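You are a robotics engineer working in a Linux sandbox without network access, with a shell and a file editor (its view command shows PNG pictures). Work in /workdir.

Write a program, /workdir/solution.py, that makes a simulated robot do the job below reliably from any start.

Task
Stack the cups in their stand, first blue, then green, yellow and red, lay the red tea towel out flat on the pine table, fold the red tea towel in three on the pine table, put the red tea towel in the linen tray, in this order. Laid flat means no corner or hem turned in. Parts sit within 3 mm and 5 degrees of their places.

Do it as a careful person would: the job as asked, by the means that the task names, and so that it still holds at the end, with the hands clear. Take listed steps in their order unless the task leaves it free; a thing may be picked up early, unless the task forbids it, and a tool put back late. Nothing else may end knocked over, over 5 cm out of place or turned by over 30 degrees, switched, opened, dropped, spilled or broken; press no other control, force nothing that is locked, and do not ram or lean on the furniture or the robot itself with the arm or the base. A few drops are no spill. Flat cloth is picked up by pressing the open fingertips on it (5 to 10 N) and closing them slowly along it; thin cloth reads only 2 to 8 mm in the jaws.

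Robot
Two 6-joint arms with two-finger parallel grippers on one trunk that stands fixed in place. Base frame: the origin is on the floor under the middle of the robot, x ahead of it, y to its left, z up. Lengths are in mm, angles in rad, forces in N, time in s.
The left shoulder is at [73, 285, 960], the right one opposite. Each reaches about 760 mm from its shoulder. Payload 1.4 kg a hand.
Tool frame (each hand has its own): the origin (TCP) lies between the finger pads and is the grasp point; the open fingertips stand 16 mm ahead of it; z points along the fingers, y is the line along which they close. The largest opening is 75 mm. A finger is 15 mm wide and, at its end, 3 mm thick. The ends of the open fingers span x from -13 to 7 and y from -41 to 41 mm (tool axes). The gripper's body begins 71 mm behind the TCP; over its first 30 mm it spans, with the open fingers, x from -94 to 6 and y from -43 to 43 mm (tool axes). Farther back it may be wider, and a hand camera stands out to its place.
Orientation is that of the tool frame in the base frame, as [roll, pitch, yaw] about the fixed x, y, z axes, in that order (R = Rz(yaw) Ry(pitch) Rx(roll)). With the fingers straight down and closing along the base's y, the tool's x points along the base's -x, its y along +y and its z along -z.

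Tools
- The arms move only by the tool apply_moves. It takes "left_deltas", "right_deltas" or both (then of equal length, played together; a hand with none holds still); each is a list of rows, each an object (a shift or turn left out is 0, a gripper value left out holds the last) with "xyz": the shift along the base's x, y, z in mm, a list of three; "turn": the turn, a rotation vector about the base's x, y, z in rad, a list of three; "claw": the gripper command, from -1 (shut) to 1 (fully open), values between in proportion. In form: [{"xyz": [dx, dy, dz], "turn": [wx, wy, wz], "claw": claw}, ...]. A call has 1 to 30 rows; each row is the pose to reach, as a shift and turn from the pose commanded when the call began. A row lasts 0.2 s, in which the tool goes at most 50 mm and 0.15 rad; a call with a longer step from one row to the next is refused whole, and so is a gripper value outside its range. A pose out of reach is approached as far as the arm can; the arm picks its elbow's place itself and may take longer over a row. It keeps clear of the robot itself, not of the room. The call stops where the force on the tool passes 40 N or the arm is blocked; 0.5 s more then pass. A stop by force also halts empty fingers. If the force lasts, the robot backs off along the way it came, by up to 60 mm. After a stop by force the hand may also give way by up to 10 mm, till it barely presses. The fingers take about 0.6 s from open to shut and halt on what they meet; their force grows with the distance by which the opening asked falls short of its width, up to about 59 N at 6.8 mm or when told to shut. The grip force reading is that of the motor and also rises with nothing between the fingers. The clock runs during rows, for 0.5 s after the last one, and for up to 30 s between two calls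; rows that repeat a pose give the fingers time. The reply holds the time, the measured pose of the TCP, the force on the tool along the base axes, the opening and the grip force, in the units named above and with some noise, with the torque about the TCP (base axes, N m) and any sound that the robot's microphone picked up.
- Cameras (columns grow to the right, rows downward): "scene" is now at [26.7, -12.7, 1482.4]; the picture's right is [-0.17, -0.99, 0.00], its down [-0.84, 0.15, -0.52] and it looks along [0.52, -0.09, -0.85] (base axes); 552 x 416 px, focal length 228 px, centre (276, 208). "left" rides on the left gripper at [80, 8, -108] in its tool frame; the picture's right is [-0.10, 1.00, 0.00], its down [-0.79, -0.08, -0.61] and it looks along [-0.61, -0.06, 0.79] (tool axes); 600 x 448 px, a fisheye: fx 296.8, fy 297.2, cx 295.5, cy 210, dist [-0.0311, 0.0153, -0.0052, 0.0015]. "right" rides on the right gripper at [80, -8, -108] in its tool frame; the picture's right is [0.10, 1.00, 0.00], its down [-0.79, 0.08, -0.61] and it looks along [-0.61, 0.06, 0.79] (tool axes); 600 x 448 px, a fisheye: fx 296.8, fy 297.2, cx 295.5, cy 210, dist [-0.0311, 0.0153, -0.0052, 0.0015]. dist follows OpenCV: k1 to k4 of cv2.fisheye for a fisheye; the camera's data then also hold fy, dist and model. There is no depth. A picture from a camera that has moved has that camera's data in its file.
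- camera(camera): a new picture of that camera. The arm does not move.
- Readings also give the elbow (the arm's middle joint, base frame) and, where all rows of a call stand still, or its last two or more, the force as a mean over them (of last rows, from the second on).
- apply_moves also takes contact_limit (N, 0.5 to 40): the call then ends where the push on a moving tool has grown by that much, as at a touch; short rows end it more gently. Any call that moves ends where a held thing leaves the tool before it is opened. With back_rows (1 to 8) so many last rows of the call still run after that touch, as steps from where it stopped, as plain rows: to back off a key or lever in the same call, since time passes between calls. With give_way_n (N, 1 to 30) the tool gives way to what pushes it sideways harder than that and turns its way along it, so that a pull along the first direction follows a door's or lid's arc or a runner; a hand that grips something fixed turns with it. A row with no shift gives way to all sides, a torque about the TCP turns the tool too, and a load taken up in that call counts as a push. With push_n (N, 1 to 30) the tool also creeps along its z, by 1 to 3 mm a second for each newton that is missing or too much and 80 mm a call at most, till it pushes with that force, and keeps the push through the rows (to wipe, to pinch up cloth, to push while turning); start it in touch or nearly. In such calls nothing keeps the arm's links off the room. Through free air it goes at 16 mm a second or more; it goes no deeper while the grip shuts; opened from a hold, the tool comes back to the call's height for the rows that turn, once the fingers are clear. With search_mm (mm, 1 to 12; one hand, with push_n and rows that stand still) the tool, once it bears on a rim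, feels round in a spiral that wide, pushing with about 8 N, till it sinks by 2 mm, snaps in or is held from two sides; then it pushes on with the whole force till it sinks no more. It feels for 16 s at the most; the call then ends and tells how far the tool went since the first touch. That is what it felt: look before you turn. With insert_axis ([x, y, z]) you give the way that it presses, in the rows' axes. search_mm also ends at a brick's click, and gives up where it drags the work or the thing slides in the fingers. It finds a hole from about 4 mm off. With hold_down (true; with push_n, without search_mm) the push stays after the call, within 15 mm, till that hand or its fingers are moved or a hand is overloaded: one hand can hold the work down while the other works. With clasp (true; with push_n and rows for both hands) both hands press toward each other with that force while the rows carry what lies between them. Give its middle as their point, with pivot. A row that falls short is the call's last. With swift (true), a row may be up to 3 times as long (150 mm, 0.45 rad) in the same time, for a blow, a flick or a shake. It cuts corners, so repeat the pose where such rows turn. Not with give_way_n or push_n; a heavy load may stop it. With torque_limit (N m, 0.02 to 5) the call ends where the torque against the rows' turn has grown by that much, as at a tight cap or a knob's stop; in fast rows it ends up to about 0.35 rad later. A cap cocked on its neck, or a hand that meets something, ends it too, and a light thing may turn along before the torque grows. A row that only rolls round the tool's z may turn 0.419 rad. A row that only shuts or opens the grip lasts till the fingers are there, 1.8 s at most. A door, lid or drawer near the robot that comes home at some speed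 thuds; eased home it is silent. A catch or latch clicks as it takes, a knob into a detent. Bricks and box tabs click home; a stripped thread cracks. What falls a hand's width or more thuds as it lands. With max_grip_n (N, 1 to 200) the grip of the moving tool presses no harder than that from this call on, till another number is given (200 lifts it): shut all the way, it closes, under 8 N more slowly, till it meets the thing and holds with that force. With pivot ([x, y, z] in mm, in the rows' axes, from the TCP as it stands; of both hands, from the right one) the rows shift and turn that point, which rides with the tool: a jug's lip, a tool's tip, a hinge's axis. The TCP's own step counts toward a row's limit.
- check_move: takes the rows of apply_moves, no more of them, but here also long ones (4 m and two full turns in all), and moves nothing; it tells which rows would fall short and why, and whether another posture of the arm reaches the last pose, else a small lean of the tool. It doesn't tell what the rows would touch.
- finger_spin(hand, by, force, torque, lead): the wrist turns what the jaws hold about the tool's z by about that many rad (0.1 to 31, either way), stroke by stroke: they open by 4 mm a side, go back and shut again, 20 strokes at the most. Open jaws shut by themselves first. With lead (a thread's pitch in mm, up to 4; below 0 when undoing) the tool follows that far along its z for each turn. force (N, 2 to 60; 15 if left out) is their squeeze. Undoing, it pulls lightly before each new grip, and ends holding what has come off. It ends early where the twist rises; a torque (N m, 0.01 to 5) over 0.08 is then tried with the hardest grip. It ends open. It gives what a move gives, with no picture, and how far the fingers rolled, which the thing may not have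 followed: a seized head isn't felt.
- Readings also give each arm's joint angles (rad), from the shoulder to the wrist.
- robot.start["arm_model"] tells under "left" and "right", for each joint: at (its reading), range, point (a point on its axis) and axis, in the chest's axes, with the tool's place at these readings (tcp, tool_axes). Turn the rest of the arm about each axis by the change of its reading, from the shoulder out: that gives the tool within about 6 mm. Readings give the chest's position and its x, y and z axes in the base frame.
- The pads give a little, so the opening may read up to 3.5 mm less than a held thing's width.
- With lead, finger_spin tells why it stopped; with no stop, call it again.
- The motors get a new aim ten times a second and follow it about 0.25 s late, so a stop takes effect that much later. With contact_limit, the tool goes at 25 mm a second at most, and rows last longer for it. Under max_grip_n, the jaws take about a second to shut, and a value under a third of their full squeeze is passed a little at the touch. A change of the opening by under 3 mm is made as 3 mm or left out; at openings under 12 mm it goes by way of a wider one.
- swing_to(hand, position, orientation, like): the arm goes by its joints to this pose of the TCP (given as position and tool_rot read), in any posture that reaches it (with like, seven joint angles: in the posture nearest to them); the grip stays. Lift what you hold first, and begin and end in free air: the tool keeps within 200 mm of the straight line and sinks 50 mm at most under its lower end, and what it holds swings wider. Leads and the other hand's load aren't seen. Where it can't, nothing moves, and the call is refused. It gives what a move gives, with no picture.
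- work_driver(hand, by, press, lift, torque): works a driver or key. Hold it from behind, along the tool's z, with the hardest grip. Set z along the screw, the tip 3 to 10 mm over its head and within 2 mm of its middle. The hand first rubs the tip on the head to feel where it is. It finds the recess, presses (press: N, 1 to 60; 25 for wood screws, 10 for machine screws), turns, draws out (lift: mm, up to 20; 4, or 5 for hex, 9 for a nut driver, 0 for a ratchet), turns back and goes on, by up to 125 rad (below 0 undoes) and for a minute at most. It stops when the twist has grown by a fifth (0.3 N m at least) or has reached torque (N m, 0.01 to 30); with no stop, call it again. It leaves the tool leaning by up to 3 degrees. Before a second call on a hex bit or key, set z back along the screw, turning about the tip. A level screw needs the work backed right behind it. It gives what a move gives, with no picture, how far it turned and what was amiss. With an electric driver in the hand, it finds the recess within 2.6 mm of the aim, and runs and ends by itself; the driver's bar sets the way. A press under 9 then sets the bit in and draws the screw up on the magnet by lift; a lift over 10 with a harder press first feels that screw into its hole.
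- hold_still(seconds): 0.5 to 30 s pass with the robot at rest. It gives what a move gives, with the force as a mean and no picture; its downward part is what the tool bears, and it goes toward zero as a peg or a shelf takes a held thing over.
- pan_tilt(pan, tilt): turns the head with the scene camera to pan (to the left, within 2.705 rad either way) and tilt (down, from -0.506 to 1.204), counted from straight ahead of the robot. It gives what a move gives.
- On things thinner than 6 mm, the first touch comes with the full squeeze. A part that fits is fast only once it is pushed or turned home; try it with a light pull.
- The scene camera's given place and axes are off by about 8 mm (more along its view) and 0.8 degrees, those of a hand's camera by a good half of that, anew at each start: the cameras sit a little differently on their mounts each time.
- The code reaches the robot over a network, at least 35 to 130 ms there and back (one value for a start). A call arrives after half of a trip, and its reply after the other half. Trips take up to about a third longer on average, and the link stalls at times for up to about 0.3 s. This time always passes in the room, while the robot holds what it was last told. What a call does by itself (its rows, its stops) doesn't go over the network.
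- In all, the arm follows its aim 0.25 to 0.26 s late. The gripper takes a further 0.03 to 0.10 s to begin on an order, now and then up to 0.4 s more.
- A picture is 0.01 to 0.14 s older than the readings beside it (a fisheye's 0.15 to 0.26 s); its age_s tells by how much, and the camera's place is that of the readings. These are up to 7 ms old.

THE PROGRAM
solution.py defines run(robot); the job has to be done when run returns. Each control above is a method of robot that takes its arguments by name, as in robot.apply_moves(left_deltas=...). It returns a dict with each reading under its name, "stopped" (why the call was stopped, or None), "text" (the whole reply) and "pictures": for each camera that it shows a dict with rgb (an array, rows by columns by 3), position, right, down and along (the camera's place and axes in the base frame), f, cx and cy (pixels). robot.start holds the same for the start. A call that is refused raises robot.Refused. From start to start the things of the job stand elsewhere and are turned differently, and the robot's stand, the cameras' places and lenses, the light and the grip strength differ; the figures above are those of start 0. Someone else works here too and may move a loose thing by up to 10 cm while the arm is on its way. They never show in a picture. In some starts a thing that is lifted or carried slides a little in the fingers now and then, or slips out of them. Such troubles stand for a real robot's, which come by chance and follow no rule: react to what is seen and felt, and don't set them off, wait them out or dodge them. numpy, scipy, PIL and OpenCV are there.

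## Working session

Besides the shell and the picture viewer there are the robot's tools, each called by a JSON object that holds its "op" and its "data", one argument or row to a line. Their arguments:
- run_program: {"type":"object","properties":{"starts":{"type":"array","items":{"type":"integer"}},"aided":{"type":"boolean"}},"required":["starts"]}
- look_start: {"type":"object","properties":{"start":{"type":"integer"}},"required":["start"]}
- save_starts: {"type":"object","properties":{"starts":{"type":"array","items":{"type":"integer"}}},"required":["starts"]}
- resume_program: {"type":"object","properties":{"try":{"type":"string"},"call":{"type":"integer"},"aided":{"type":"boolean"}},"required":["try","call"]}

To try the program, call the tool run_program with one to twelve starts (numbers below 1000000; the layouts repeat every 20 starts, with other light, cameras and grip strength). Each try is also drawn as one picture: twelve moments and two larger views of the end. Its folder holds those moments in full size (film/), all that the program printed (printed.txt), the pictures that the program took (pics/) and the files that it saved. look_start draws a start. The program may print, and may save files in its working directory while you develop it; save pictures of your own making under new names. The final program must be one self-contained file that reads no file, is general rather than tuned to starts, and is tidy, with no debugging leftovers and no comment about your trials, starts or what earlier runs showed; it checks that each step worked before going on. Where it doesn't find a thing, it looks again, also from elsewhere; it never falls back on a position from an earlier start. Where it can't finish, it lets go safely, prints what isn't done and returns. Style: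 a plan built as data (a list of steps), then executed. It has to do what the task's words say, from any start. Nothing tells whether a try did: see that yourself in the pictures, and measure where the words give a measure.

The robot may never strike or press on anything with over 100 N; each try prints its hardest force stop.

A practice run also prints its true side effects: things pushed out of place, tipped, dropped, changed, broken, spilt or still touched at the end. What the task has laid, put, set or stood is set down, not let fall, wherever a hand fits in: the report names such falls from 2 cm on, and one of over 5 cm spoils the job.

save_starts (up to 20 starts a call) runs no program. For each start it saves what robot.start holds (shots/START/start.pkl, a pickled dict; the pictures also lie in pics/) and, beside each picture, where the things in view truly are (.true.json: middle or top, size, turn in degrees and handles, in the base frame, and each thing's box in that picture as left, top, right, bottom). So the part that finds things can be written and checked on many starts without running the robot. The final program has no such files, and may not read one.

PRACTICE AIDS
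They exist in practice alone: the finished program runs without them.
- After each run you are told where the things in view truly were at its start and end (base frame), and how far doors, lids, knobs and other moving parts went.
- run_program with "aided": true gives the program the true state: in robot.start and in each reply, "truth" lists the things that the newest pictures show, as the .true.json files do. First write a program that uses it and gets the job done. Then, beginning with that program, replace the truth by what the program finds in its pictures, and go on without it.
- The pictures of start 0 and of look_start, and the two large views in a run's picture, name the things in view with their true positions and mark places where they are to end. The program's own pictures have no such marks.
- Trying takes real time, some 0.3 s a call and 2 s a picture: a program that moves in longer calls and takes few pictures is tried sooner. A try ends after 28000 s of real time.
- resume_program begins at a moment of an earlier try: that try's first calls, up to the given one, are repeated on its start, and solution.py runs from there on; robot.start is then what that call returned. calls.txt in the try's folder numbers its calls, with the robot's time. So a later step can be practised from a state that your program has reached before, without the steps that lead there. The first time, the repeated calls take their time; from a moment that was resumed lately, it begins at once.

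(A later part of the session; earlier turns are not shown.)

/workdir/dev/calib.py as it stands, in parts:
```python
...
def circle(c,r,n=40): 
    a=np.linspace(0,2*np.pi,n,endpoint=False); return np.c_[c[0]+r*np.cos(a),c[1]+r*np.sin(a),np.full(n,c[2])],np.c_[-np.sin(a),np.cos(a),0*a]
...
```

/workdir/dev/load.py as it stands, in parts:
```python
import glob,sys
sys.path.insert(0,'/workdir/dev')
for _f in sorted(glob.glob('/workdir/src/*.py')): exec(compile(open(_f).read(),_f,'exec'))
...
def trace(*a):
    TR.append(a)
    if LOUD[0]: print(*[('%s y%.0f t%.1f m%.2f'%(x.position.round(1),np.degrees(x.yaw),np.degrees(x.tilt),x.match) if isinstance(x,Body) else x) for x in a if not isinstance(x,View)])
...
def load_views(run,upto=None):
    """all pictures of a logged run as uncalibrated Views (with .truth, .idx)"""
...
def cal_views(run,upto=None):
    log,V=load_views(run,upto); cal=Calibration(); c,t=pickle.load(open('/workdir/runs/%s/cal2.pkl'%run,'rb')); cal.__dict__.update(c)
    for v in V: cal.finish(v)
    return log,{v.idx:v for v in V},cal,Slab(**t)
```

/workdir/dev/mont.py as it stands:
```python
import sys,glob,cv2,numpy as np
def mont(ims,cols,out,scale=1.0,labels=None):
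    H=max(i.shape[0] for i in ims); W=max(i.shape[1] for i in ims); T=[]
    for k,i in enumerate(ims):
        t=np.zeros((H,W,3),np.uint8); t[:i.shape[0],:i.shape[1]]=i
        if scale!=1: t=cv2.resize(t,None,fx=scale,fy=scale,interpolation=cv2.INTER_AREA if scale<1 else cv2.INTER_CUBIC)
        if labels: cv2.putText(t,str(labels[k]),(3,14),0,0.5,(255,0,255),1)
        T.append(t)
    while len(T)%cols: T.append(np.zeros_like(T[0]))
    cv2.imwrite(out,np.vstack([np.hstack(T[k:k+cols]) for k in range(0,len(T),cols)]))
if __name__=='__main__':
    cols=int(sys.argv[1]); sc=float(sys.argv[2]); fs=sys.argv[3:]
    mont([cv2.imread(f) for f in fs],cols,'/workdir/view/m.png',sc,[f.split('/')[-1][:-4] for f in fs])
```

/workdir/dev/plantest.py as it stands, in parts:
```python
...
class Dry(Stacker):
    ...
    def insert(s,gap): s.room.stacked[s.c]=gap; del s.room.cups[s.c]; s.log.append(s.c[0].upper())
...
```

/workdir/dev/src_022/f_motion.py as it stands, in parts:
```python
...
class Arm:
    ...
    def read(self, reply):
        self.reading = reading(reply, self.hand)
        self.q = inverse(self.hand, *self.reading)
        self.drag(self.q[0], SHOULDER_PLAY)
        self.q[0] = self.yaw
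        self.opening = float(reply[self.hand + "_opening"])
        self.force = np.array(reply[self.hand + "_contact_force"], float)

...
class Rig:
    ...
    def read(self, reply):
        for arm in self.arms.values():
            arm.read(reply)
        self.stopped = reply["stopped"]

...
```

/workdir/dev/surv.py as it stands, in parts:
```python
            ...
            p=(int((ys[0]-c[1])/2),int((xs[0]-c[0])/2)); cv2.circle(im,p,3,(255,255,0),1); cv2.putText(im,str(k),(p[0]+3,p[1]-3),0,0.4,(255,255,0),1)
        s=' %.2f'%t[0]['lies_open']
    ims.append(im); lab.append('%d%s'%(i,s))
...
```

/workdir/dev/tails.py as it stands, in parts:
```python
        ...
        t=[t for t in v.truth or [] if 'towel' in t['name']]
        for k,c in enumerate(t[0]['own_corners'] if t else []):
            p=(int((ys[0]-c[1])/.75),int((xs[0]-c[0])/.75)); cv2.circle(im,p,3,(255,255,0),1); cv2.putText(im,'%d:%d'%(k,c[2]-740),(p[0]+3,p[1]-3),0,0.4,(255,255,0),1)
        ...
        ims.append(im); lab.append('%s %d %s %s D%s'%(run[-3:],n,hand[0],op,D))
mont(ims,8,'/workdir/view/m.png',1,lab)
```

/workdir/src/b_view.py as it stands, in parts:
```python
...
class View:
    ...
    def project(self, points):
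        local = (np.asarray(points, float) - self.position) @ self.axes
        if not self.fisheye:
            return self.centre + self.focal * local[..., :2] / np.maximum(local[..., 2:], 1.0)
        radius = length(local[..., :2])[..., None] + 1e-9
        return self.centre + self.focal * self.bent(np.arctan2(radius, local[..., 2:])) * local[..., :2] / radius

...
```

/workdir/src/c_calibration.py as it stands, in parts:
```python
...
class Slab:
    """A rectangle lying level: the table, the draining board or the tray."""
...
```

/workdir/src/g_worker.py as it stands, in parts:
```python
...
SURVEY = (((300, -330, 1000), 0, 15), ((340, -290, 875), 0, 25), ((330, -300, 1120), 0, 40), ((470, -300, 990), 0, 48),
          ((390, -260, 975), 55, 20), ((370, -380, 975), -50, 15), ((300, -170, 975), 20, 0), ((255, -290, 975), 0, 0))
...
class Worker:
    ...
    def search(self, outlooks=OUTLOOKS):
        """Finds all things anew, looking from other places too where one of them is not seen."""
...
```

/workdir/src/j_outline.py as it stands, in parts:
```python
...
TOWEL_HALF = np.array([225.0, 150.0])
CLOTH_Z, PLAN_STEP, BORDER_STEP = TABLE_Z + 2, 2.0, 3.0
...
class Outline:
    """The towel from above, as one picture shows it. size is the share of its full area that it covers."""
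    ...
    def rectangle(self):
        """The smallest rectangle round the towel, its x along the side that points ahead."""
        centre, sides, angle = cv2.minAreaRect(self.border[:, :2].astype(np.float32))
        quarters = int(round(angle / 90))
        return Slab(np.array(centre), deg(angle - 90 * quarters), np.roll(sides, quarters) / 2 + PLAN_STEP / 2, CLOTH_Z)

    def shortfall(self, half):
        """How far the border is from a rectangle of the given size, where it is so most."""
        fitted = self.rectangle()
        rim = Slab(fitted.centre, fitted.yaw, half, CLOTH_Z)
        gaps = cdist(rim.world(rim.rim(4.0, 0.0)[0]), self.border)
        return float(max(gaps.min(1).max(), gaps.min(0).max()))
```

```bash
cd /workdir && for s in 100 104 105 106 111 113 116 119; do echo == $s; grep -E " (SURVEY|end|away|DIAGONAL|DO|SLIP) " runs/031_start$s/trace.txt | sed -e 's/top [0-9]* .*sides/sides/' | awk '$3!="SLIP" || $0 ~ /towel|hand/' | cut -c1-130 | head -34; done | cut -c1-130 | head -190
```

```text
== 100
154 258s SURVEY 0.2 [189.  192.5] 188.29 81.95 lane -36.0 TRUE 0.22 sides [150  69 199  83]
166 294s SURVEY 0.22 [320.  126.6] 152.86 97.82 lane -36.0 TRUE 0.25 sides [153 102 101 162]
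176 324s SURVEY 0.32 [469.7 135.6] 137.2 158.88 lane -36.0 TRUE 0.25 sides [200 243 329 197]
189 349s DIAGONAL 491.83 TRUE 0.25 sides [201 243 329 197]
196 364s SURVEY 0.46 [203.3 502.9] 149.91 100.66 lane -36.0 TRUE 0.49 sides [401 265 396 255]
196 364s end -36.0 [555.   49.8 742. ] [ 439.1 -161.8  742. ] 241.26 [110.4  44.8]
196 364s DO toward
216 406s SURVEY 0.65 [310.8 301.2] 92.76 79.4 lane -36.0 TRUE 0.66 sides [177 292 205 215]
216 406s end 0.0 [533.5  93.7 742. ] [ 522.4 -191.   742. ] 284.86 [ 98.4 106.7]
216 406s DO away
227 429s away 723.92 720.0 10.0 217.2
234 450s SURVEY 0.96 [447.5 300.7] 15.55 147.78 lane -36.0 TRUE 1.00 sides [444 285 434 290]
235 450s SURVEY 0.96 [447.5 300.6] 15.4 147.76 lane -36.0 TRUE 1.00 sides [444 285 434 290]
255 488s SURVEY 0.35 [166.4 305.9] 151.14 7.69 lane -36.0 TRUE 0.37 sides [159 288 157 287]
256 488s SURVEY 0.35 [166.4 306.3] 151.08 7.74 lane -36.0 TRUE 0.37 sides [159 288 157 287]
274 530s SURVEY 0.36 [317.9 165.9] 110.12 82.98 lane -40.0 TRUE 0.35 sides [146 282 149 290]
== 104
257 431s SURVEY 0.19 [165.7 187.5] 192.04 79.36 lane 0.0 TRUE 0.20 sides [141  77 192  85]
269 462s SURVEY 0.27 [329.9 163. ] 161.12 88.94 lane 0.0 TRUE 0.28 sides [ 43 128  18 167]
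279 490s SURVEY 0.3 [479.8 120.9] 144.59 163.92 lane 0.0 TRUE 0.25 sides [247 162 213 192]
292 511s DIAGONAL 490.84 TRUE 0.25 sides [246 162 213 191]
299 528s SURVEY 0.4 [225.  512.4] 197.37 110.81 lane 0.0 TRUE 0.43 sides [410 260 290 280]
299 528s end -36.0 [511.4 131.8 742. ] [ 424.5 -136.4  742. ] 281.92 [107.1  58.8]
299 528s DO toward
317 565s SURVEY 0.52 [310.5 285.7] 111.98 79.27 lane 0.0 TRUE 0.54 sides [174 288 250 242]
317 565s end 0.0 [538.5 168.3 742. ] [ 575.9 -106.6  742. ] 277.5 [ 87.1 101.2]
317 565s DO away
329 589s away 726.63 740.0 10.0 220.35
336 610s SURVEY 0.91 [443.3 300.8] 46.79 145.64 lane 0.0 TRUE 0.93 sides [373 242 443 289]
336 610s end 180.0 [310.7 123.9 742. ] [ 327.9 -159.6  742. ] 284.06 [101.1 115.4]
336 610s DO toward
354 648s SURVEY 0.51 [261.4 296.1] 136.85 54.71 lane 0.0 TRUE 0.54 sides [234 288 218 237]
354 648s end 0.0 [539.2 137.4 742. ] [ 545.7 -144.5  742. ] 281.95 [105.2  95.1]
354 648s DO away
365 670s away 726.63 740.0 10.0 217.38
372 691s SURVEY 0.91 [446.5 302.4] 26.09 147.25 lane 0.0 TRUE 0.94 sides [433 288 423 292]
372 691s end 180.0 [304.9 134.3 742. ] [ 302.4 -150.   742. ] 284.4 [105.7 105.4]
372 691s DO toward
390 729s SURVEY 0.53 [281.  299.9] 143.0 64.49 lane 0.0 TRUE 0.56 sides [248 297 208 261]
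390 729s end 0.0 [526.8 168.1 742. ] [ 565.7 -116.1  742. ] 286.83 [ 97.8 103.9]
390 729s DO away
401 752s away 726.63 740.0 10.0 218.59
408 773s SURVEY 0.91 [443.8 303.4] 27.35 145.92 lane 0.0 TRUE 0.95 sides [434 290 420 291]
420 806s SURVEY 0.24 [244.7 216. ] 213.24 106.51 lane 0.0 TRUE 0.25 sides [ 79 123  88 143]
430 834s SURVEY 0.37 [336.3 204. ] 167.39 92.17 lane 0.0 TRUE 0.24 sides [221 190 172  71]
439 857s DIAGONAL 375.86 TRUE 0.24 sides [220 190 173  71]
447 876s SURVEY 0.36 [448.5 158.4] 148.12 148.28 lane 0.0 TRUE 0.29 sides [299 133 284 130]
457 899s DIAGONAL 409.62 TRUE 0.29 sides [299 133 287 129]
464 919s SURVEY 0.44 [237.  452.5] 192.97 77.54 lane 0.0 TRUE 0.46 sides [399 246 354  78]
464 919s end -36.0 [600.6   1.8 742. ] [ 431.3 -145.4  742. ] 224.34 [98.7 64.8]
464 919s DO toward
== 105
245 410s SURVEY 0.22 [201.2 206.2] 184.64 68.15 lane 12.0 TRUE 0.24 sides [154  77 188 101]
257 447s SURVEY 0.21 [228.6 177.1] 193.12 91.94 lane 12.0 TRUE 0.22 sides [125 124 112 107]
267 471s SURVEY 0.28 [337.2 163.6] 154.7 92.64 lane 12.0 TRUE 0.21 sides [219 123 169 164]
277 491s DIAGONAL 417.59 TRUE 0.21 sides [220 123 169 164]
284 507s SURVEY 0.32 [171.8 435.8] 166.53 66.94 lane 12.0 TRUE 0.34 sides [299 231 360 176]
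284 507s end -36.0 [539.8  24.6 742. ] [ 441.4 -130.   742. ] 183.2 [110.4  59.2]
296 539s SURVEY 0.22 [295.9 195.2] 195.48 97.47 lane 12.0 TRUE 0.24 sides [ 70 195 291 172]
306 567s SURVEY 0.26 [387.9 140. ] 137.93 117.95 lane 12.0 TRUE 0.22 sides [264 186 257  87]
316 590s DIAGONAL 415.12 TRUE 0.22 sides [264 186 258  87]
323 607s SURVEY 0.32 [189.2 456.5] 177.85 78.02 lane 12.0 TRUE 0.35 sides [286 244 382 161]
323 607s end -36.0 [515.4 100.9 742. ] [ 432.9 -122.8  742. ] 238.35 [111.5  49.7]
323 607s DO toward
342 647s SURVEY 0.69 [341.1 293.8] 83.03 94.54 lane 12.0 TRUE 0.70 sides [218 230 194 272]
342 647s end 0.0 [516.4 156.7 742. ] [ 502.6 -119.3  742. ] 276.35 [105.2 114.5]
342 647s DO away
354 672s away 676.42 710.0 10.0 227.8
361 695s SURVEY 0.96 [449.1 296.4] 12.82 148.54 lane 12.0 TRUE 1.00 sides [442 291 434 279]
362 695s SURVEY 0.96 [449.1 296.5] 13.78 148.54 lane 12.0 TRUE 1.00 sides [442 291 434 279]
382 732s SURVEY 0.34 [162.8 304.1] 151.19 11.42 lane 12.0 TRUE 0.37 sides [156 288 149 278]
383 732s SURVEY 0.34 [163.1 304.1] 150.48 11.72 lane 12.0 TRUE 0.37 sides [156 288 149 278]
401 774s SURVEY 0.34 [318.  163.2] 119.63 83.02 lane 12.0 TRUE 0.33 sides [147 287 121 249]
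== 106
193 322s SURVEY 0.21 [201.6 194.7] 190.6 83.62 lane 24.0 TRUE 0.23 sides [153  78 195  97]
205 359s SURVEY 0.21 [290.2 129.8] 175.91 103.09 lane 24.0 TRUE 0.22 sides [182  63 110 131]
215 383s SURVEY 0.39 [461.2 158.2] 127.72 154.61 lane 24.0 TRUE 0.30 sides [298 144 221 227]
228 404s DIAGONAL 491.38 TRUE 0.30 sides [297 144 221 227]
235 421s SURVEY 0.3 [179.8 498.7] 224.95 98.34 lane 24.0 TRUE 0.32 sides [376 208 227 272]
247 463s SURVEY 0.25 [167.9 280.8] 177.81 70.61 lane 24.0 TRUE 0.25 sides [169 151 162 158]
258 488s SURVEY 0.24 [334.4 165.8] 174.97 121.13 lane 24.0 TRUE 0.18 sides [236  65 187 190]
269 509s DIAGONAL 436.2 TRUE 0.19 sides [233  65 187 188]
276 525s SURVEY 0.44 [220.4 482.4] 191.13 92.65 lane 24.0 TRUE 0.46 sides [388 158 399 255]
276 525s end -36.0 [582.5  81.6 742. ] [ 431.8 -114.9  742. ] 247.67 [105.2  53.6]
276 525s DO toward
293 563s SURVEY 0.59 [319.  284.2] 97.74 83.49 lane 24.0 TRUE 0.61 sides [191 283 176 197]
293 563s end 0.0 [499.8 171.1 742. ] [543.8 -97.8 742. ] 272.48 [107.  111.9]
293 563s DO away
305 588s away 729.05 745.0 10.0 223.95
312 609s SURVEY 0.96 [448.4 298.2] 15.87 148.22 lane 24.0 TRUE 1.00 sides [432 277 442 287]
313 609s SURVEY 0.96 [448.7 298. ] 15.8 148.37 lane 24.0 TRUE 1.00 sides [432 277 442 287]
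333 651s SURVEY 0.34 [162.3 302. ] 150.04 9.51 lane 24.0 TRUE 0.37 sides [145 276 158 277]
334 651s SURVEY 0.34 [162.4 302.4] 150.34 9.86 lane 24.0 TRUE 0.37 sides [145 276 158 277]
351 691s SURVEY 0.34 [303.9 164.4] 115.49 81.54 lane 24.0 TRUE 0.33 sides [103 278 143 276]
== 111
166 306s SURVEY 0.19 [184.3 177.6] 185.7 89.92 lane 168.0 TRUE 0.21 sides [145  68 198  92]
178 340s SURVEY 0.23 [320.3 129.2] 161.43 98.17 lane 168.0 TRUE 0.23 sides [116 187  49 273]
189 370s SURVEY 0.3 [403.4 156.1] 149.62 131.97 lane 168.0 TRUE 0.24 sides [275  14 118 194]
199 394s DIAGONAL 401.13 TRUE 0.24 sides [277  14 120 195]
206 412s SURVEY 0.43 [225.9 474.3] 220.11 91.02 lane 168.0 TRUE 0.44 sides [392  52 172 282]
206 412s end -36.0 [525.9 356.8 742. ] [413.4  38.7 742. ] 337.38 [163.1  57.7]
219 443s SLIP the towel slipped
223 455s SURVEY 0.39 [277.2 294.6] 160.35 102.09 lane 100.0 TRUE 0.38 sides [231 125 216 128]
223 455s end -36.0 [703.1 299.1 742. ] [575.6  81.9 742. ] 251.82 [123.4 137.3]
223 455s DO toward
226 464s SLIP the towel is not where it was
230 474s SURVEY 0.39 [277.7 294.6] 159.9 101.59 lane 100.0 TRUE 0.38 sides [231 125 216 128]
230 474s end -36.0 [704.3 298.6 742. ] [573.9  81.8 742. ] 253.03 [121.  138.5]
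230 474s DO toward
255 527s SLIP the towel slipped
261 544s SURVEY 0.23 [199.6 268.5] 197.53 88.71 lane 100.0 TRUE 0.24 sides [242 134 106 144]
273 576s SURVEY 0.3 [295.5 214.4] 154.42 78.7 lane 100.0 TRUE 0.27 sides [100  88 161 115]
283 602s SURVEY 0.2 [316.1 116.2] 162.17 111.27 lane 100.0 TRUE 0.17 sides [228 149  63 191]
338 657s SLIP the fingers do not catch the towel
348 680s SURVEY 0.24 [320.4 139.3] 185.75 89.69 lane 76.0 TRUE 0.26 sides [160 132 191 171]
360 713s SURVEY 0.21 [261.5 140.2] 171.2 100.55 lane 76.0 TRUE 0.19 sides [139 121  81  70]
370 739s SURVEY 0.32 [326.5 167. ] 130.64 87.25 lane 76.0 TRUE 0.25 sides [248 161 175  29]
378 758s DIAGONAL 351.69 TRUE 0.25 sides [249 162 176  29]
386 777s SURVEY 0.35 [505.1 135.6] 126.69 176.53 lane 76.0 TRUE 0.25 sides [237 212 409 184]
398 798s DIAGONAL 465.1 TRUE 0.25 sides [238 213 408 184]
405 816s SURVEY 0.48 [196.1 496.2] 148.47 97.09 lane 76.0 TRUE 0.49 sides [399 207 398 219]
405 816s end -36.0 [555.4 106.3 742. ] [439.9 -64.1 742. ] 205.89 [106.6  49.8]
405 816s DO toward
444 896s SURVEY 0.49 [312.1 232.7] 99.21 80.08 lane 76.0 TRUE 0.50 sides [233 193 170 191]
444 896s end 0.0 [536.6 189.5 742. ] [511.1 -25.4 742. ] 216.46 [ 80.3 103.9]
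444 896s DO away
456 928s away 724.16 660.0 45.0 161.59
464 950s SURVEY 0.72 [462.9 234.3] 55.18 155.46 lane 72.0 TRUE 0.76 sides [428 146 443 190]
464 950s end 180.0 [270.6 139.5 742. ] [272.2 -59.4 742. ] 198.9 [116.  101.6]
== 113
387 586s SURVEY 0.19 [162.3 195.4] 182.26 77.8 lane 48.0 TRUE 0.20 sides [148  77 171 120]
399 620s SURVEY 0.21 [277.2 152.3] 193.26 91.71 lane 48.0 TRUE 0.23 sides [147  86  87 128]
409 644s SURVEY 0.28 [470.4 126.9] 146.88 159.23 lane 48.0 TRUE 0.23 sides [271 111 226 189]
421 668s DIAGONAL 468.01 TRUE 0.23 sides [271 111 226 188]
428 685s SURVEY 0.28 [163.1 430.7] 240.17 94.95 lane 48.0 TRUE 0.30 sides [413 141 213 255]
440 727s SURVEY 0.26 [171.3 314.5] 181.99 71.22 lane 48.0 TRUE 0.27 sides [318 131 115 138]
450 752s SURVEY 0.29 [464.2 126.5] 150.05 156.12 lane 48.0 TRUE 0.25 sides [286  86 314 202]
463 777s DIAGONAL 485.53 TRUE 0.25 sides [285  86 314 201]
470 794s SURVEY 0.41 [214.  439.2] 206.86 71.23 lane 48.0 TRUE 0.44 sides [420 137 356 265]
470 794s end -36.0 [546.1 134.7 742. ] [415.  -75.6 742. ] 247.86 [132.9  79.2]
470 794s DO toward
489 834s SURVEY 0.62 [291.9 297.9] 89.5 69.95 lane 48.0 TRUE 0.62 sides [165 291 181 240]
489 834s end 0.0 [569.4 197.9 742. ] [558.9 -83.3 742. ] 281.42 [ 96. 108.]
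489 834s DO away
501 858s away 776.08 730.0 45.0 232.14
508 879s SURVEY 0.94 [443.3 301.1] 23.6 145.67 lane 48.0 TRUE 0.98 sides [428 287 432 283]
508 879s end 180.0 [337.9 195.5 742. ] [342.2 -82.8 742. ] 278.27 [120.8 108.7]
508 879s DO toward
525 917s SURVEY 0.49 [241.  308.3] 120.17 44.53 lane 48.0 TRUE 0.52 sides [211 285 184 231]
525 917s end 0.0 [556.1 221.1 742. ] [571.6 -55.3 742. ] 276.83 [ 77.3 101.3]
525 917s DO away
536 943s away 776.08 730.0 45.0 216.19
543 964s SURVEY 0.92 [440.7 299.6] 38.28 144.36 lane 48.0 TRUE 0.96 sides [428 256 423 284]
543 964s end 180.0 [342.6 172.1 742. ] [ 345.7 -106.8  742. ] 278.89 [120.7 107.6]
543 964s DO toward
560 1001s SURVEY 0.51 [250.7 298.4] 118.5 49.37 lane 48.0 TRUE 0.54 sides [209 281 191 230]
560 1001s end 0.0 [579.6 171.2 742. ] [570.7 -95.3 742. ] 266.62 [ 99.9 106.2]
560 1001s DO away
572 1025s away 776.08 730.0 45.0 230.9
579 1046s SURVEY 0.94 [449.  298.5] 24.54 148.52 lane 48.0 TRUE 0.98 sides [430 287 429 282]
591 1082s SURVEY 0.23 [279.1 177.6] 203.67 99.43 lane 48.0 TRUE 0.22 sides [ 61 100  29 151]
601 1108s SURVEY 0.34 [408.6 180.6] 145.35 128.33 lane 48.0 TRUE 0.24 sides [199 149 260 171]
612 1128s DIAGONAL 437.93 TRUE 0.24 sides [198 150 261 171]
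619 1144s SURVEY 0.38 [183.  433.9] 169.43 67.26 lane 48.0 TRUE 0.40 sides [385 191 314 235]
== 116
176 310s SURVEY 0.19 [182.1 187.4] 209.7 88.55 lane 64.0 TRUE 0.21 sides [146  71 167  69]
188 348s SURVEY 0.22 [288.6 162.5] 186.94 98.68 lane 64.0 TRUE 0.24 sides [150 115 112 110]
198 372s SURVEY 0.35 [479.8 172.2] 163.36 163.9 lane 64.0 TRUE 0.30 sides [264 182 260 215]
211 396s DIAGONAL 484.08 TRUE 0.30 sides [264 182 260 214]
218 414s SURVEY 0.47 [215.5 485.1] 153.14 95.55 lane 64.0 TRUE 0.50 sides [393 248 376 264]
218 414s end -36.0 [544.9 166.3 742. ] [425.  -48.8 742. ] 246.21 [110.9  44.6]
218 414s DO toward
236 454s SURVEY 0.61 [319.8 292.4] 102.92 83.89 lane 64.0 TRUE 0.64 sides [160 294 210 230]
236 454s end 0.0 [550.7 180.1 742. ] [503.8 -98.3 742. ] 282.34 [105.8 109.4]
236 454s DO away
247 478s away 728.4 720.0 10.0 219.8
254 500s SURVEY 0.96 [448.5 297.4] 14.76 148.25 lane 64.0 TRUE 1.00 sides [444 293 446 291]
255 500s SURVEY 0.96 [448.9 297.4] 14.19 148.48 lane 64.0 TRUE 1.00 sides [444 293 446 291]
275 542s SURVEY 0.39 [189.6 298.4] 156.07 18.93 lane 64.0 TRUE 0.42 sides [178 287 187 278]
276 542s SURVEY 0.39 [189.6 298.8] 155.36 18.89 lane 64.0 TRUE 0.42 sides [178 287 187 278]
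293 583s SURVEY 0.4 [315.2 188. ] 125.69 81.6 lane 64.0 TRUE 0.39 sides [178 231 187 288]
== 119
284 421s SURVEY 0.21 [190.6 187.4] 204.88 87.2 lane 116.0 TRUE 0.23 sides [144  68 195  84]
296 456s SURVEY 0.25 [260.5 164.7] 165.09 81.31 lane 116.0 TRUE 0.24 sides [ 69 136  49  53]
336 523s SLIP the fingers do not catch the towel
340 532s SURVEY 0.25 [261.2 169. ] 166.21 82.34 lane 116.0 TRUE 0.24 sides [ 78 136  49  49]
352 568s SURVEY 0.2 [283.8 144.6] 175.9 105.01 lane 116.0 TRUE 0.16 sides [64 40 87 72]
392 635s SLIP the fingers do not catch the towel
396 645s SURVEY 0.2 [285.1 143.4] 180.24 105.11 lane 116.0 TRUE 0.17 sides [64 42 95 70]
```

```bash
cd /workdir && cat > dev/flat.py <<'EOF'
# flat.py RUN_startN:call,call ... : plan views of scene pictures
import sys; sys.path.insert(0,'/workdir/dev')
from load import *
ims=[];lab=[]
for a in sys.argv[1:]:
    run,calls=a.split(':'); calls=[int(c) for c in calls.split(',')]
    log,V,cal,table=cal_views(run,set(calls))
    for i,v in V.items():
        if v.fisheye: continue
        o=Outline(v,Slab(table.centre,table.yaw,table.half+30,CLOTH_Z)); c=o.rectangle().centre
        ys=np.arange(c[1]+190,c[1]-190,-1.); xs=np.arange(c[0]+260,c[0]-260,-1.)
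        g=np.dstack([*np.meshgrid(xs,ys,indexing='ij'),np.full((len(xs),len(ys)),742.)]); px=v.project(g).astype(np.float32)
        im=cv2.remap(v.rgb[...,::-1],px[...,0],px[...,1],cv2.INTER_CUBIC).copy()
        t=[t for t in v.truth or [] if 'towel' in t['name']]; s=''
        if t:
            for k,c in enumerate(t[0]['own_corners']):
                p=(int((ys[0]-c[1])),int((xs[0]-c[0]))); cv2.circle(im,p,3,(255,255,0),1); cv2.putText(im,str(k),(p[0]+3,p[1]-3),0,0.4,(255,255,0),1)
            s=' %.2f'%t[0]['lies_open']
        ims.append(im); lab.append('%s %d%s sz %.3f sh %.0f'%(run[-3:],i,s,o.size,o.shortfall(TOWEL_HALF)))
mont(ims,4,'/workdir/view/m.png',1,lab)
EOF
python3 dev/flat.py 031_start104:336,372,408 031_start113:508,543,579 031_start100:234 031_start116:275
```

```text
(no output)
```

View /workdir/view/m.png

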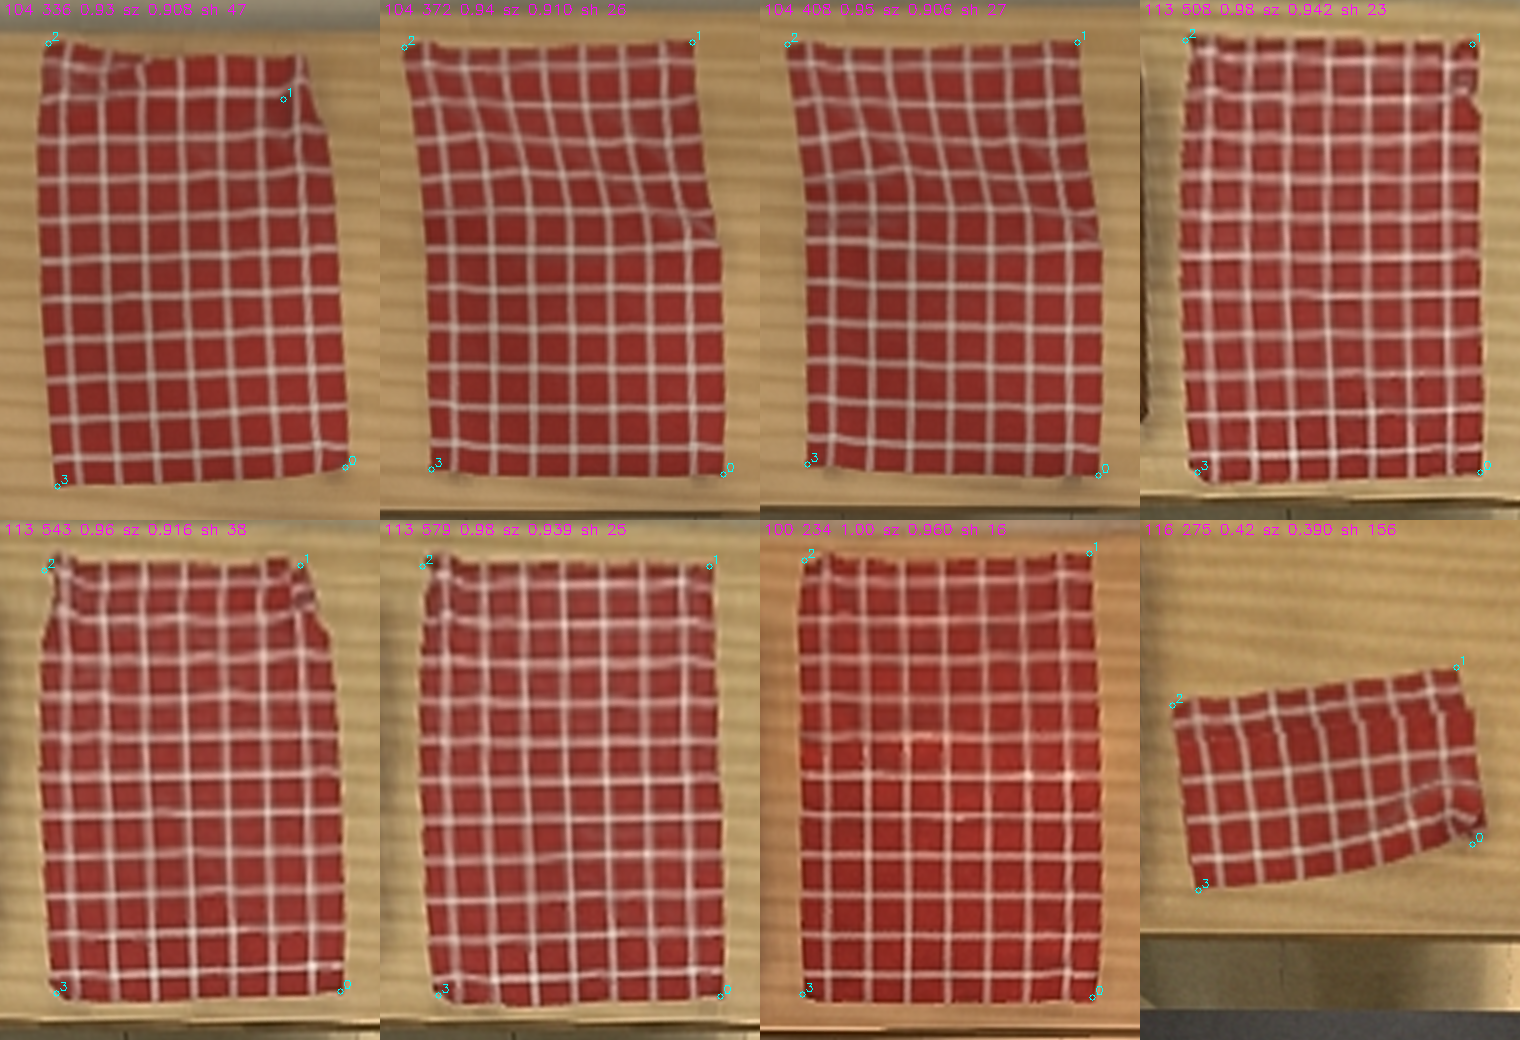

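```bash
cd /workdir && for s in 116:255:275 100:235:255; do IFS=: read a b c <<< $s; awk -v b=$b -v c=$c '$1>=b && $1<=c' runs/031_start$a/trace.txt | grep -v -E "standspots|tinge" | cut -c1-260; done; cat > dev/pics.py <<'EOF'
# pics.py cols scale RUN_startN:first-last ... : raw pictures
import sys; sys.path.insert(0,'/workdir/dev')
from load import *
ims=[];lab=[]
for a in sys.argv[3:]:
    run,calls=a.split(':'); S=set()
    for c in calls.split(','):
        c=[int(x) for x in c.split('-')]; S|=set(range(c[0],c[-1]+1))
    log,V=load_views(run,S)
    for v in V: ims.append(cv2.resize(v.rgb[...,::-1],(600,448))); lab.append('%s %d %s'%(run[-3:],v.idx,v.name))
mont(ims,int(sys.argv[1]),'/workdir/view/m.png',float(sys.argv[2]),lab)
EOF
python3 dev/pics.py 4 0.66 031_start116:263-272 031_start100:243-252
```

```text
255 500s SURVEY 0.96 [448.9 297.4] 14.19 148.48 lane 64.0 TRUE 1.00 top 750 [[315,-96,748],[757,-59,741],[737,233,741],[293,194,742]] sides [444 293 446 291]
258 510s sharpen left [292.2 197.2 742. ] [-2.6 -2.   0. ]
259 510s sharpen right [317.  -99.2 742. ] [-3.9  6.3  0. ]
262 515s pressed pos [438.7 182.6 761.7] err [-2.2  1.1 -0.5] rot [ 0.2  0.4 -0.1] F [ 0.7  0.5 11.1] open 45.9 pos [457.4 -51.  757.7] err [-2.3 -0.7 -4.9] rot [-0.2  0.7 -0.1] F [-3.4 -2.5  8.9] open 46.1
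263 521s pinched pos [436.1 181.9 761.2] err [-4.9  0.5 -1. ] rot [-0.   1.  -0.3] F [ 0.4  1.8 13.4] open 2.5 pos [457.  -50.6 757.8] err [-2.7 -0.3 -4.8] rot [-0.1  0.7 -0.2] F [ 1.  -0.5  9.2] open 2.0
264 522s PINCH left 46.0 9.0 False roll -103 lean 6 elbow 1.87 2.5
264 522s PINCH right 46.0 9.0 False roll -58 lean 6 elbow 1.17 2.0
267 526s sharpen left [457.8 211.  742. ] [-3.  -2.7  0. ]
268 526s sharpen right [482.6 -85.4 742. ] [-3.9  5.4  0. ]
268 526s far TRUE 0.45 top 914 [[278,-100,772],[479,-80,741],[454,207,741],[261,184,771]] sides [204 288 197 285]
269 530s laid pos [437.2 179.7 769.9] err [-0.8 -0.7 -0.3] rot [-0.2  0.4  0.1] F [-2.5  0.4  0.4] open 2.5 pos [455.2 -50.6 771.1] err [-2.1  0.7  0.4] rot [-0.   0.4  0.2] F [-2.  -0.6  2.2] open 2.0
275 542s SURVEY 0.39 [189.6 298.4] 156.07 18.93 lane 64.0 TRUE 0.42 top 767 [[353,-85,747],[530,-69,741],[492,215,741],[307,189,741]] sides [178 287 187 278]
275 542s DONE fold the towel in three
235 450s SURVEY 0.96 [447.5 300.6] 15.4 147.76 lane -36.0 TRUE 1.00 top 751 [[293,-204,741],[737,-201,743],[730,84,741],[296,86,749]] sides [444 285 434 290]
238 460s sharpen left [285.3  87.4 742. ] [-1.4  3.4  0. ]
239 460s sharpen right [ 287.6 -213.2  742. ] [-1.8 13.1  0. ]
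242 465s pressed pos [432.7  66.4 762.3] err [-0.9  0.8  0. ] rot [0.5 0.4 0.2] F [-0.2  0.9 10.9] open 45.5 pos [ 432.3 -168.4  759.1] err [-2.5  0.3 -3.5] rot [0.1 0.7 0.1] F [ 0.3 -0.1  9.5] open 45.9
243 466s pinched pos [430.4  66.  761.9] err [-3.3  0.4 -0.3] rot [0.2 1.  0.1] F [-1.7 -0.1 11.9] open 2.2 pos [ 433.7 -167.8  759.1] err [-1.1  0.9 -3.5] rot [ 0.1  0.6 -0.1] F [-2.3 -0.9  9. ] open 1.9
244 468s PINCH left 46.0 9.0 False roll -110 lean 6 elbow 1.56 2.2
244 468s PINCH right 46.0 9.0 False roll -68 lean 6 elbow 1.53 1.9
247 472s sharpen left [468.8  88.8 742. ] [  3.9 -12.9   0. ]
248 472s sharpen right [ 471.2 -211.8  742. ] [6.5 1.4 0. ]
248 472s far TRUE 0.46 top 916 [[276,-212,776],[479,-211,743],[475,74,741],[270,66,773]] sides [206 285 208 278]
249 477s laid pos [454.4  49.5 771.3] err [-0.1 -2.1  1.1] rot [-0.1 -0.1 -0.1] F [-4.1  1.5  1.4] open 2.2 pos [ 454.  -182.5  770.8] err [-4.2  0.2  0.2] rot [-0.3  0.9  0.3] F [-4.1 -1.2  0.5] open 1.9
255 488s SURVEY 0.35 [166.4 305.9] 151.14 7.69 lane -36.0 TRUE 0.37 top 759 [[337,-221,743],[496,-214,743],[486,74,741],[330,66,753]] sides [159 288 157 287]
255 488s DONE fold the towel in three
```

View /workdir/view/m.png

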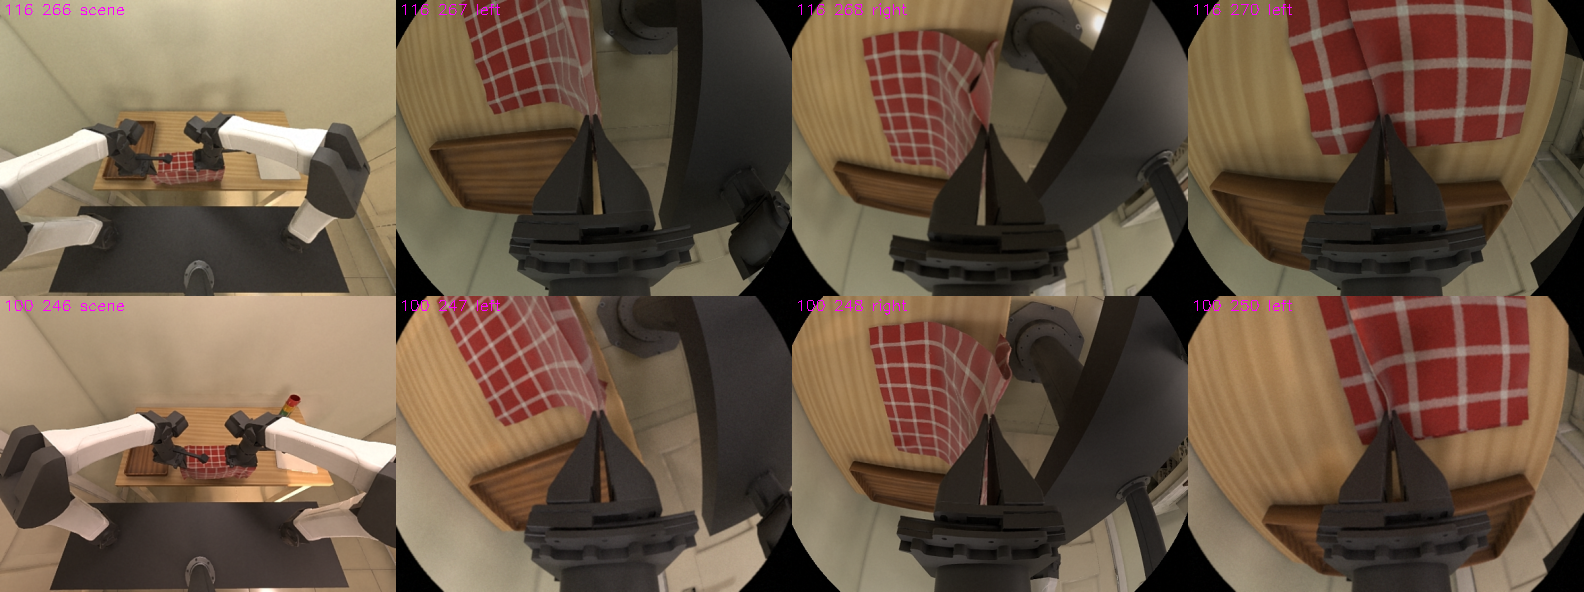

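```bash
cd /workdir && cat > dev/tailpos.py <<'EOF'
import sys,glob,re,pickle,numpy as np
for d in sorted(glob.glob('/workdir/runs/%s_*'%sys.argv[1])):
    L=open(d+'/trace.txt').read().splitlines(); near=pickle.load(open(d+'/cal2.pkl','rb'))[1]['centre'][0]-247+4
    for i,l in enumerate(L):
        if ' SURVEY ' in l and i+1<len(L) and ' sharpen ' in L[i+1]:
            m=re.search(r'lane (\S+) TRUE \S+ top (\d+) (\S+)',l)
            if not m or int(m[2])<800: continue
            mid=float(m[1]); C=np.array(eval(m[3]),float); s=re.search(r'sharpen (\w+) \[([^\]]*)\] (?:\[([^\]]*)\])?',L[i+1]); tip=np.array(s[2].split(),float)+(np.array(s[3].split(),float) if s[3] else 0)
            side=1 if s[1]=='right' else -1; start=np.array([near+75,mid-20-side*85]); end=np.array([near+380,mid+25+side*95]); u=(end-start)/np.linalg.norm(end-start)
            dist=np.sort(np.linalg.norm(C[:,:2]-tip[:2],axis=1)); nxt=[x for x in L[i+1:i+25] if 'DIAGONAL' in x or 'SURVEY' in x][:1]
            print(d[-3:],l.split()[0],s[1],'top',m[2],'along %.0f'%((tip[:2]-start)@u),'corner dists',dist.round(), ' '.join(nxt[0].split()[2:4]) if nxt else '')
EOF
python3 dev/tailpos.py 031
```

```text
100 166 right top 815 along 147 corner dists [  6. 149. 156. 248.] SURVEY 0.32
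100 176 left top 957 along 15 corner dists [  2. 241. 294. 327.] DIAGONAL 491.83
102 590 right top 816 along 123 corner dists [ 18. 132. 144. 198.] SURVEY 0.35
102 600 left top 961 along 97 corner dists [  6. 162. 162. 222.] DIAGONAL 467.39
103 675 right top 813 along 222 corner dists [ 26.  38.  91. 168.] SURVEY 0.27
103 686 left top 945 along 48 corner dists [ 43. 140. 194. 229.] DIAGONAL 365.18
103 702 right top 974 along 191 corner dists [ 23. 119. 214. 279.] DIAGONAL 342.86
103 718 left top 967 along 110 corner dists [ 12. 154. 209. 224.] DIAGONAL 364.05
103 759 left top 968 along 125 corner dists [ 32. 132. 195. 242.] DIAGONAL 343.06
104 279 left top 948 along -2 corner dists [  6. 156. 207. 315.] DIAGONAL 490.84
104 430 left top 967 along 133 corner dists [  7.  65. 166. 187.] DIAGONAL 375.86
104 447 right top 943 along 84 corner dists [ 14. 121. 284. 287.] DIAGONAL 409.62
105 257 right top 819 along 219 corner dists [ 12.  96. 115. 207.] SURVEY 0.28
105 267 left top 947 along 142 corner dists [  8. 119. 158. 184.] DIAGONAL 417.59
105 306 left top 953 along 84 corner dists [ 25.  69. 234. 270.] DIAGONAL 415.12
106 205 right top 813 along 177 corner dists [  9. 124. 176. 231.] SURVEY 0.39
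106 215 left top 960 along 16 corner dists [  7. 144. 217. 309.] DIAGONAL 491.38
106 258 left top 969 along 151 corner dists [ 27.  72. 182. 197.] DIAGONAL 436.2
111 178 right top 802 along 183 corner dists [ 19. 103. 254. 268.] SURVEY 0.3
111 189 left top 933 along 33 corner dists [129. 135. 160. 285.] DIAGONAL 401.13
111 273 right top 809 along 188 corner dists [ 18.  83. 104. 121.] SURVEY 0.2
111 283 left top 963 along 171 corner dists [  3. 133. 153. 188.] SURVEY 0.24
111 360 right top 816 along 216 corner dists [ 18.  96. 129. 130.] SURVEY 0.32
111 370 left top 949 along 135 corner dists [  5.  30. 171. 180.] DIAGONAL 351.69
111 386 right top 963 along 20 corner dists [ 10. 202. 360. 398.] DIAGONAL 465.1
113 409 left top 940 along -7 corner dists [  7. 111. 225. 310.] DIAGONAL 468.01
113 440 right top 817 along 117 corner dists [ 10. 132. 240. 314.] SURVEY 0.29
113 450 left top 955 along 8 corner dists [  6.  85. 307. 312.] DIAGONAL 485.53
113 591 right top 815 along 198 corner dists [ 17.  53. 134. 158.] SURVEY 0.34
113 601 left top 955 along 61 corner dists [ 10. 141. 237. 252.] DIAGONAL 437.93
116 188 right top 823 along 193 corner dists [  6. 104. 146. 215.] SURVEY 0.35
116 198 left top 951 along -7 corner dists [ 11. 190. 265. 332.] DIAGONAL 484.08
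119 296 right top 815 along 225 corner dists [ 19.  52.  81. 118.] SURVEY 0.25
119 352 right top 837 along 225 corner dists [18. 39. 60. 74.] SURVEY 0.2
119 499 right top 803 along 160 corner dists [ 30.  36. 195. 231.] SURVEY 0.34
119 509 left top 964 along 42 corner dists [  3. 165. 192. 298.] DIAGONAL 433.38
```

```bash
cd /workdir && cat > dev/crowns.py <<'EOF'
# crowns.py RUN [skip] : hanging diagonal and the crown as laid
import sys,re; sys.path.insert(0,'/workdir/dev')
from load import *
ims=[];lab=[]; skip=int(sys.argv[2]) if len(sys.argv)>2 else 0
for d in sorted(glob.glob('/workdir/runs/%s_*'%sys.argv[1])):
    run=d.split('/')[-1]; L=open(d+'/trace.txt').read().splitlines(); items=[]
    for i,l in enumerate(L):
        p=l.split()
        if len(p)>3 and p[2]=='DIAGONAL' and float(p[3])>400:
            nxt=[x for x in L[i+1:i+30] if ' SURVEY ' in x]
            if nxt: items.append((int(p[0])+1,int(nxt[0].split()[0]),float(p[3])))
    if not items: continue
    log,V,cal,table=cal_views(run,{n for it in items for n in it[:2]})
    for a,b,span in items:
        if a not in V or b not in V: continue
        v=V[a]; c=v.project(np.array([table.centre[0]-23,table.centre[1]+130,1050.])); x,y=int(c[0]),int(c[1])
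        im=cv2.copyMakeBorder(v.rgb[...,::-1],200,200,200,200,0)[y+200-90:y+200+70,x+200-130:x+200+130]; ims.append(cv2.resize(im,(390,240),interpolation=cv2.INTER_CUBIC)); lab.append('%s %d D%.0f'%(run[-3:],a,span))
        v=V[b]; ys=np.arange(480,-300,-2.); xs=np.arange(table.centre[0]+210,table.centre[0]-270,-2.)
        g=np.dstack([*np.meshgrid(xs,ys,indexing='ij'),np.full((len(xs),len(ys)),742.)]); px=v.project(g).astype(np.float32)
        im=cv2.remap(v.rgb[...,::-1],px[...,0],px[...,1],cv2.INTER_CUBIC).copy(); t=[t for t in v.truth or [] if 'towel' in t['name']]
        for k,c in enumerate(t[0]['own_corners'] if t else []):
            p=(int((ys[0]-c[1])/2),int((xs[0]-c[0])/2)); cv2.circle(im,p,3,(255,255,0),1); cv2.putText(im,str(k),(p[0]+3,p[1]-3),0,0.4,(255,255,0),1)
        ims.append(im); lab.append('%d'%b)
mont(ims[2*skip:2*skip+28],4,'/workdir/view/m.png',1,lab[2*skip:2*skip+28])
EOF
python3 dev/crowns.py 031
```

```text
(no output)
```

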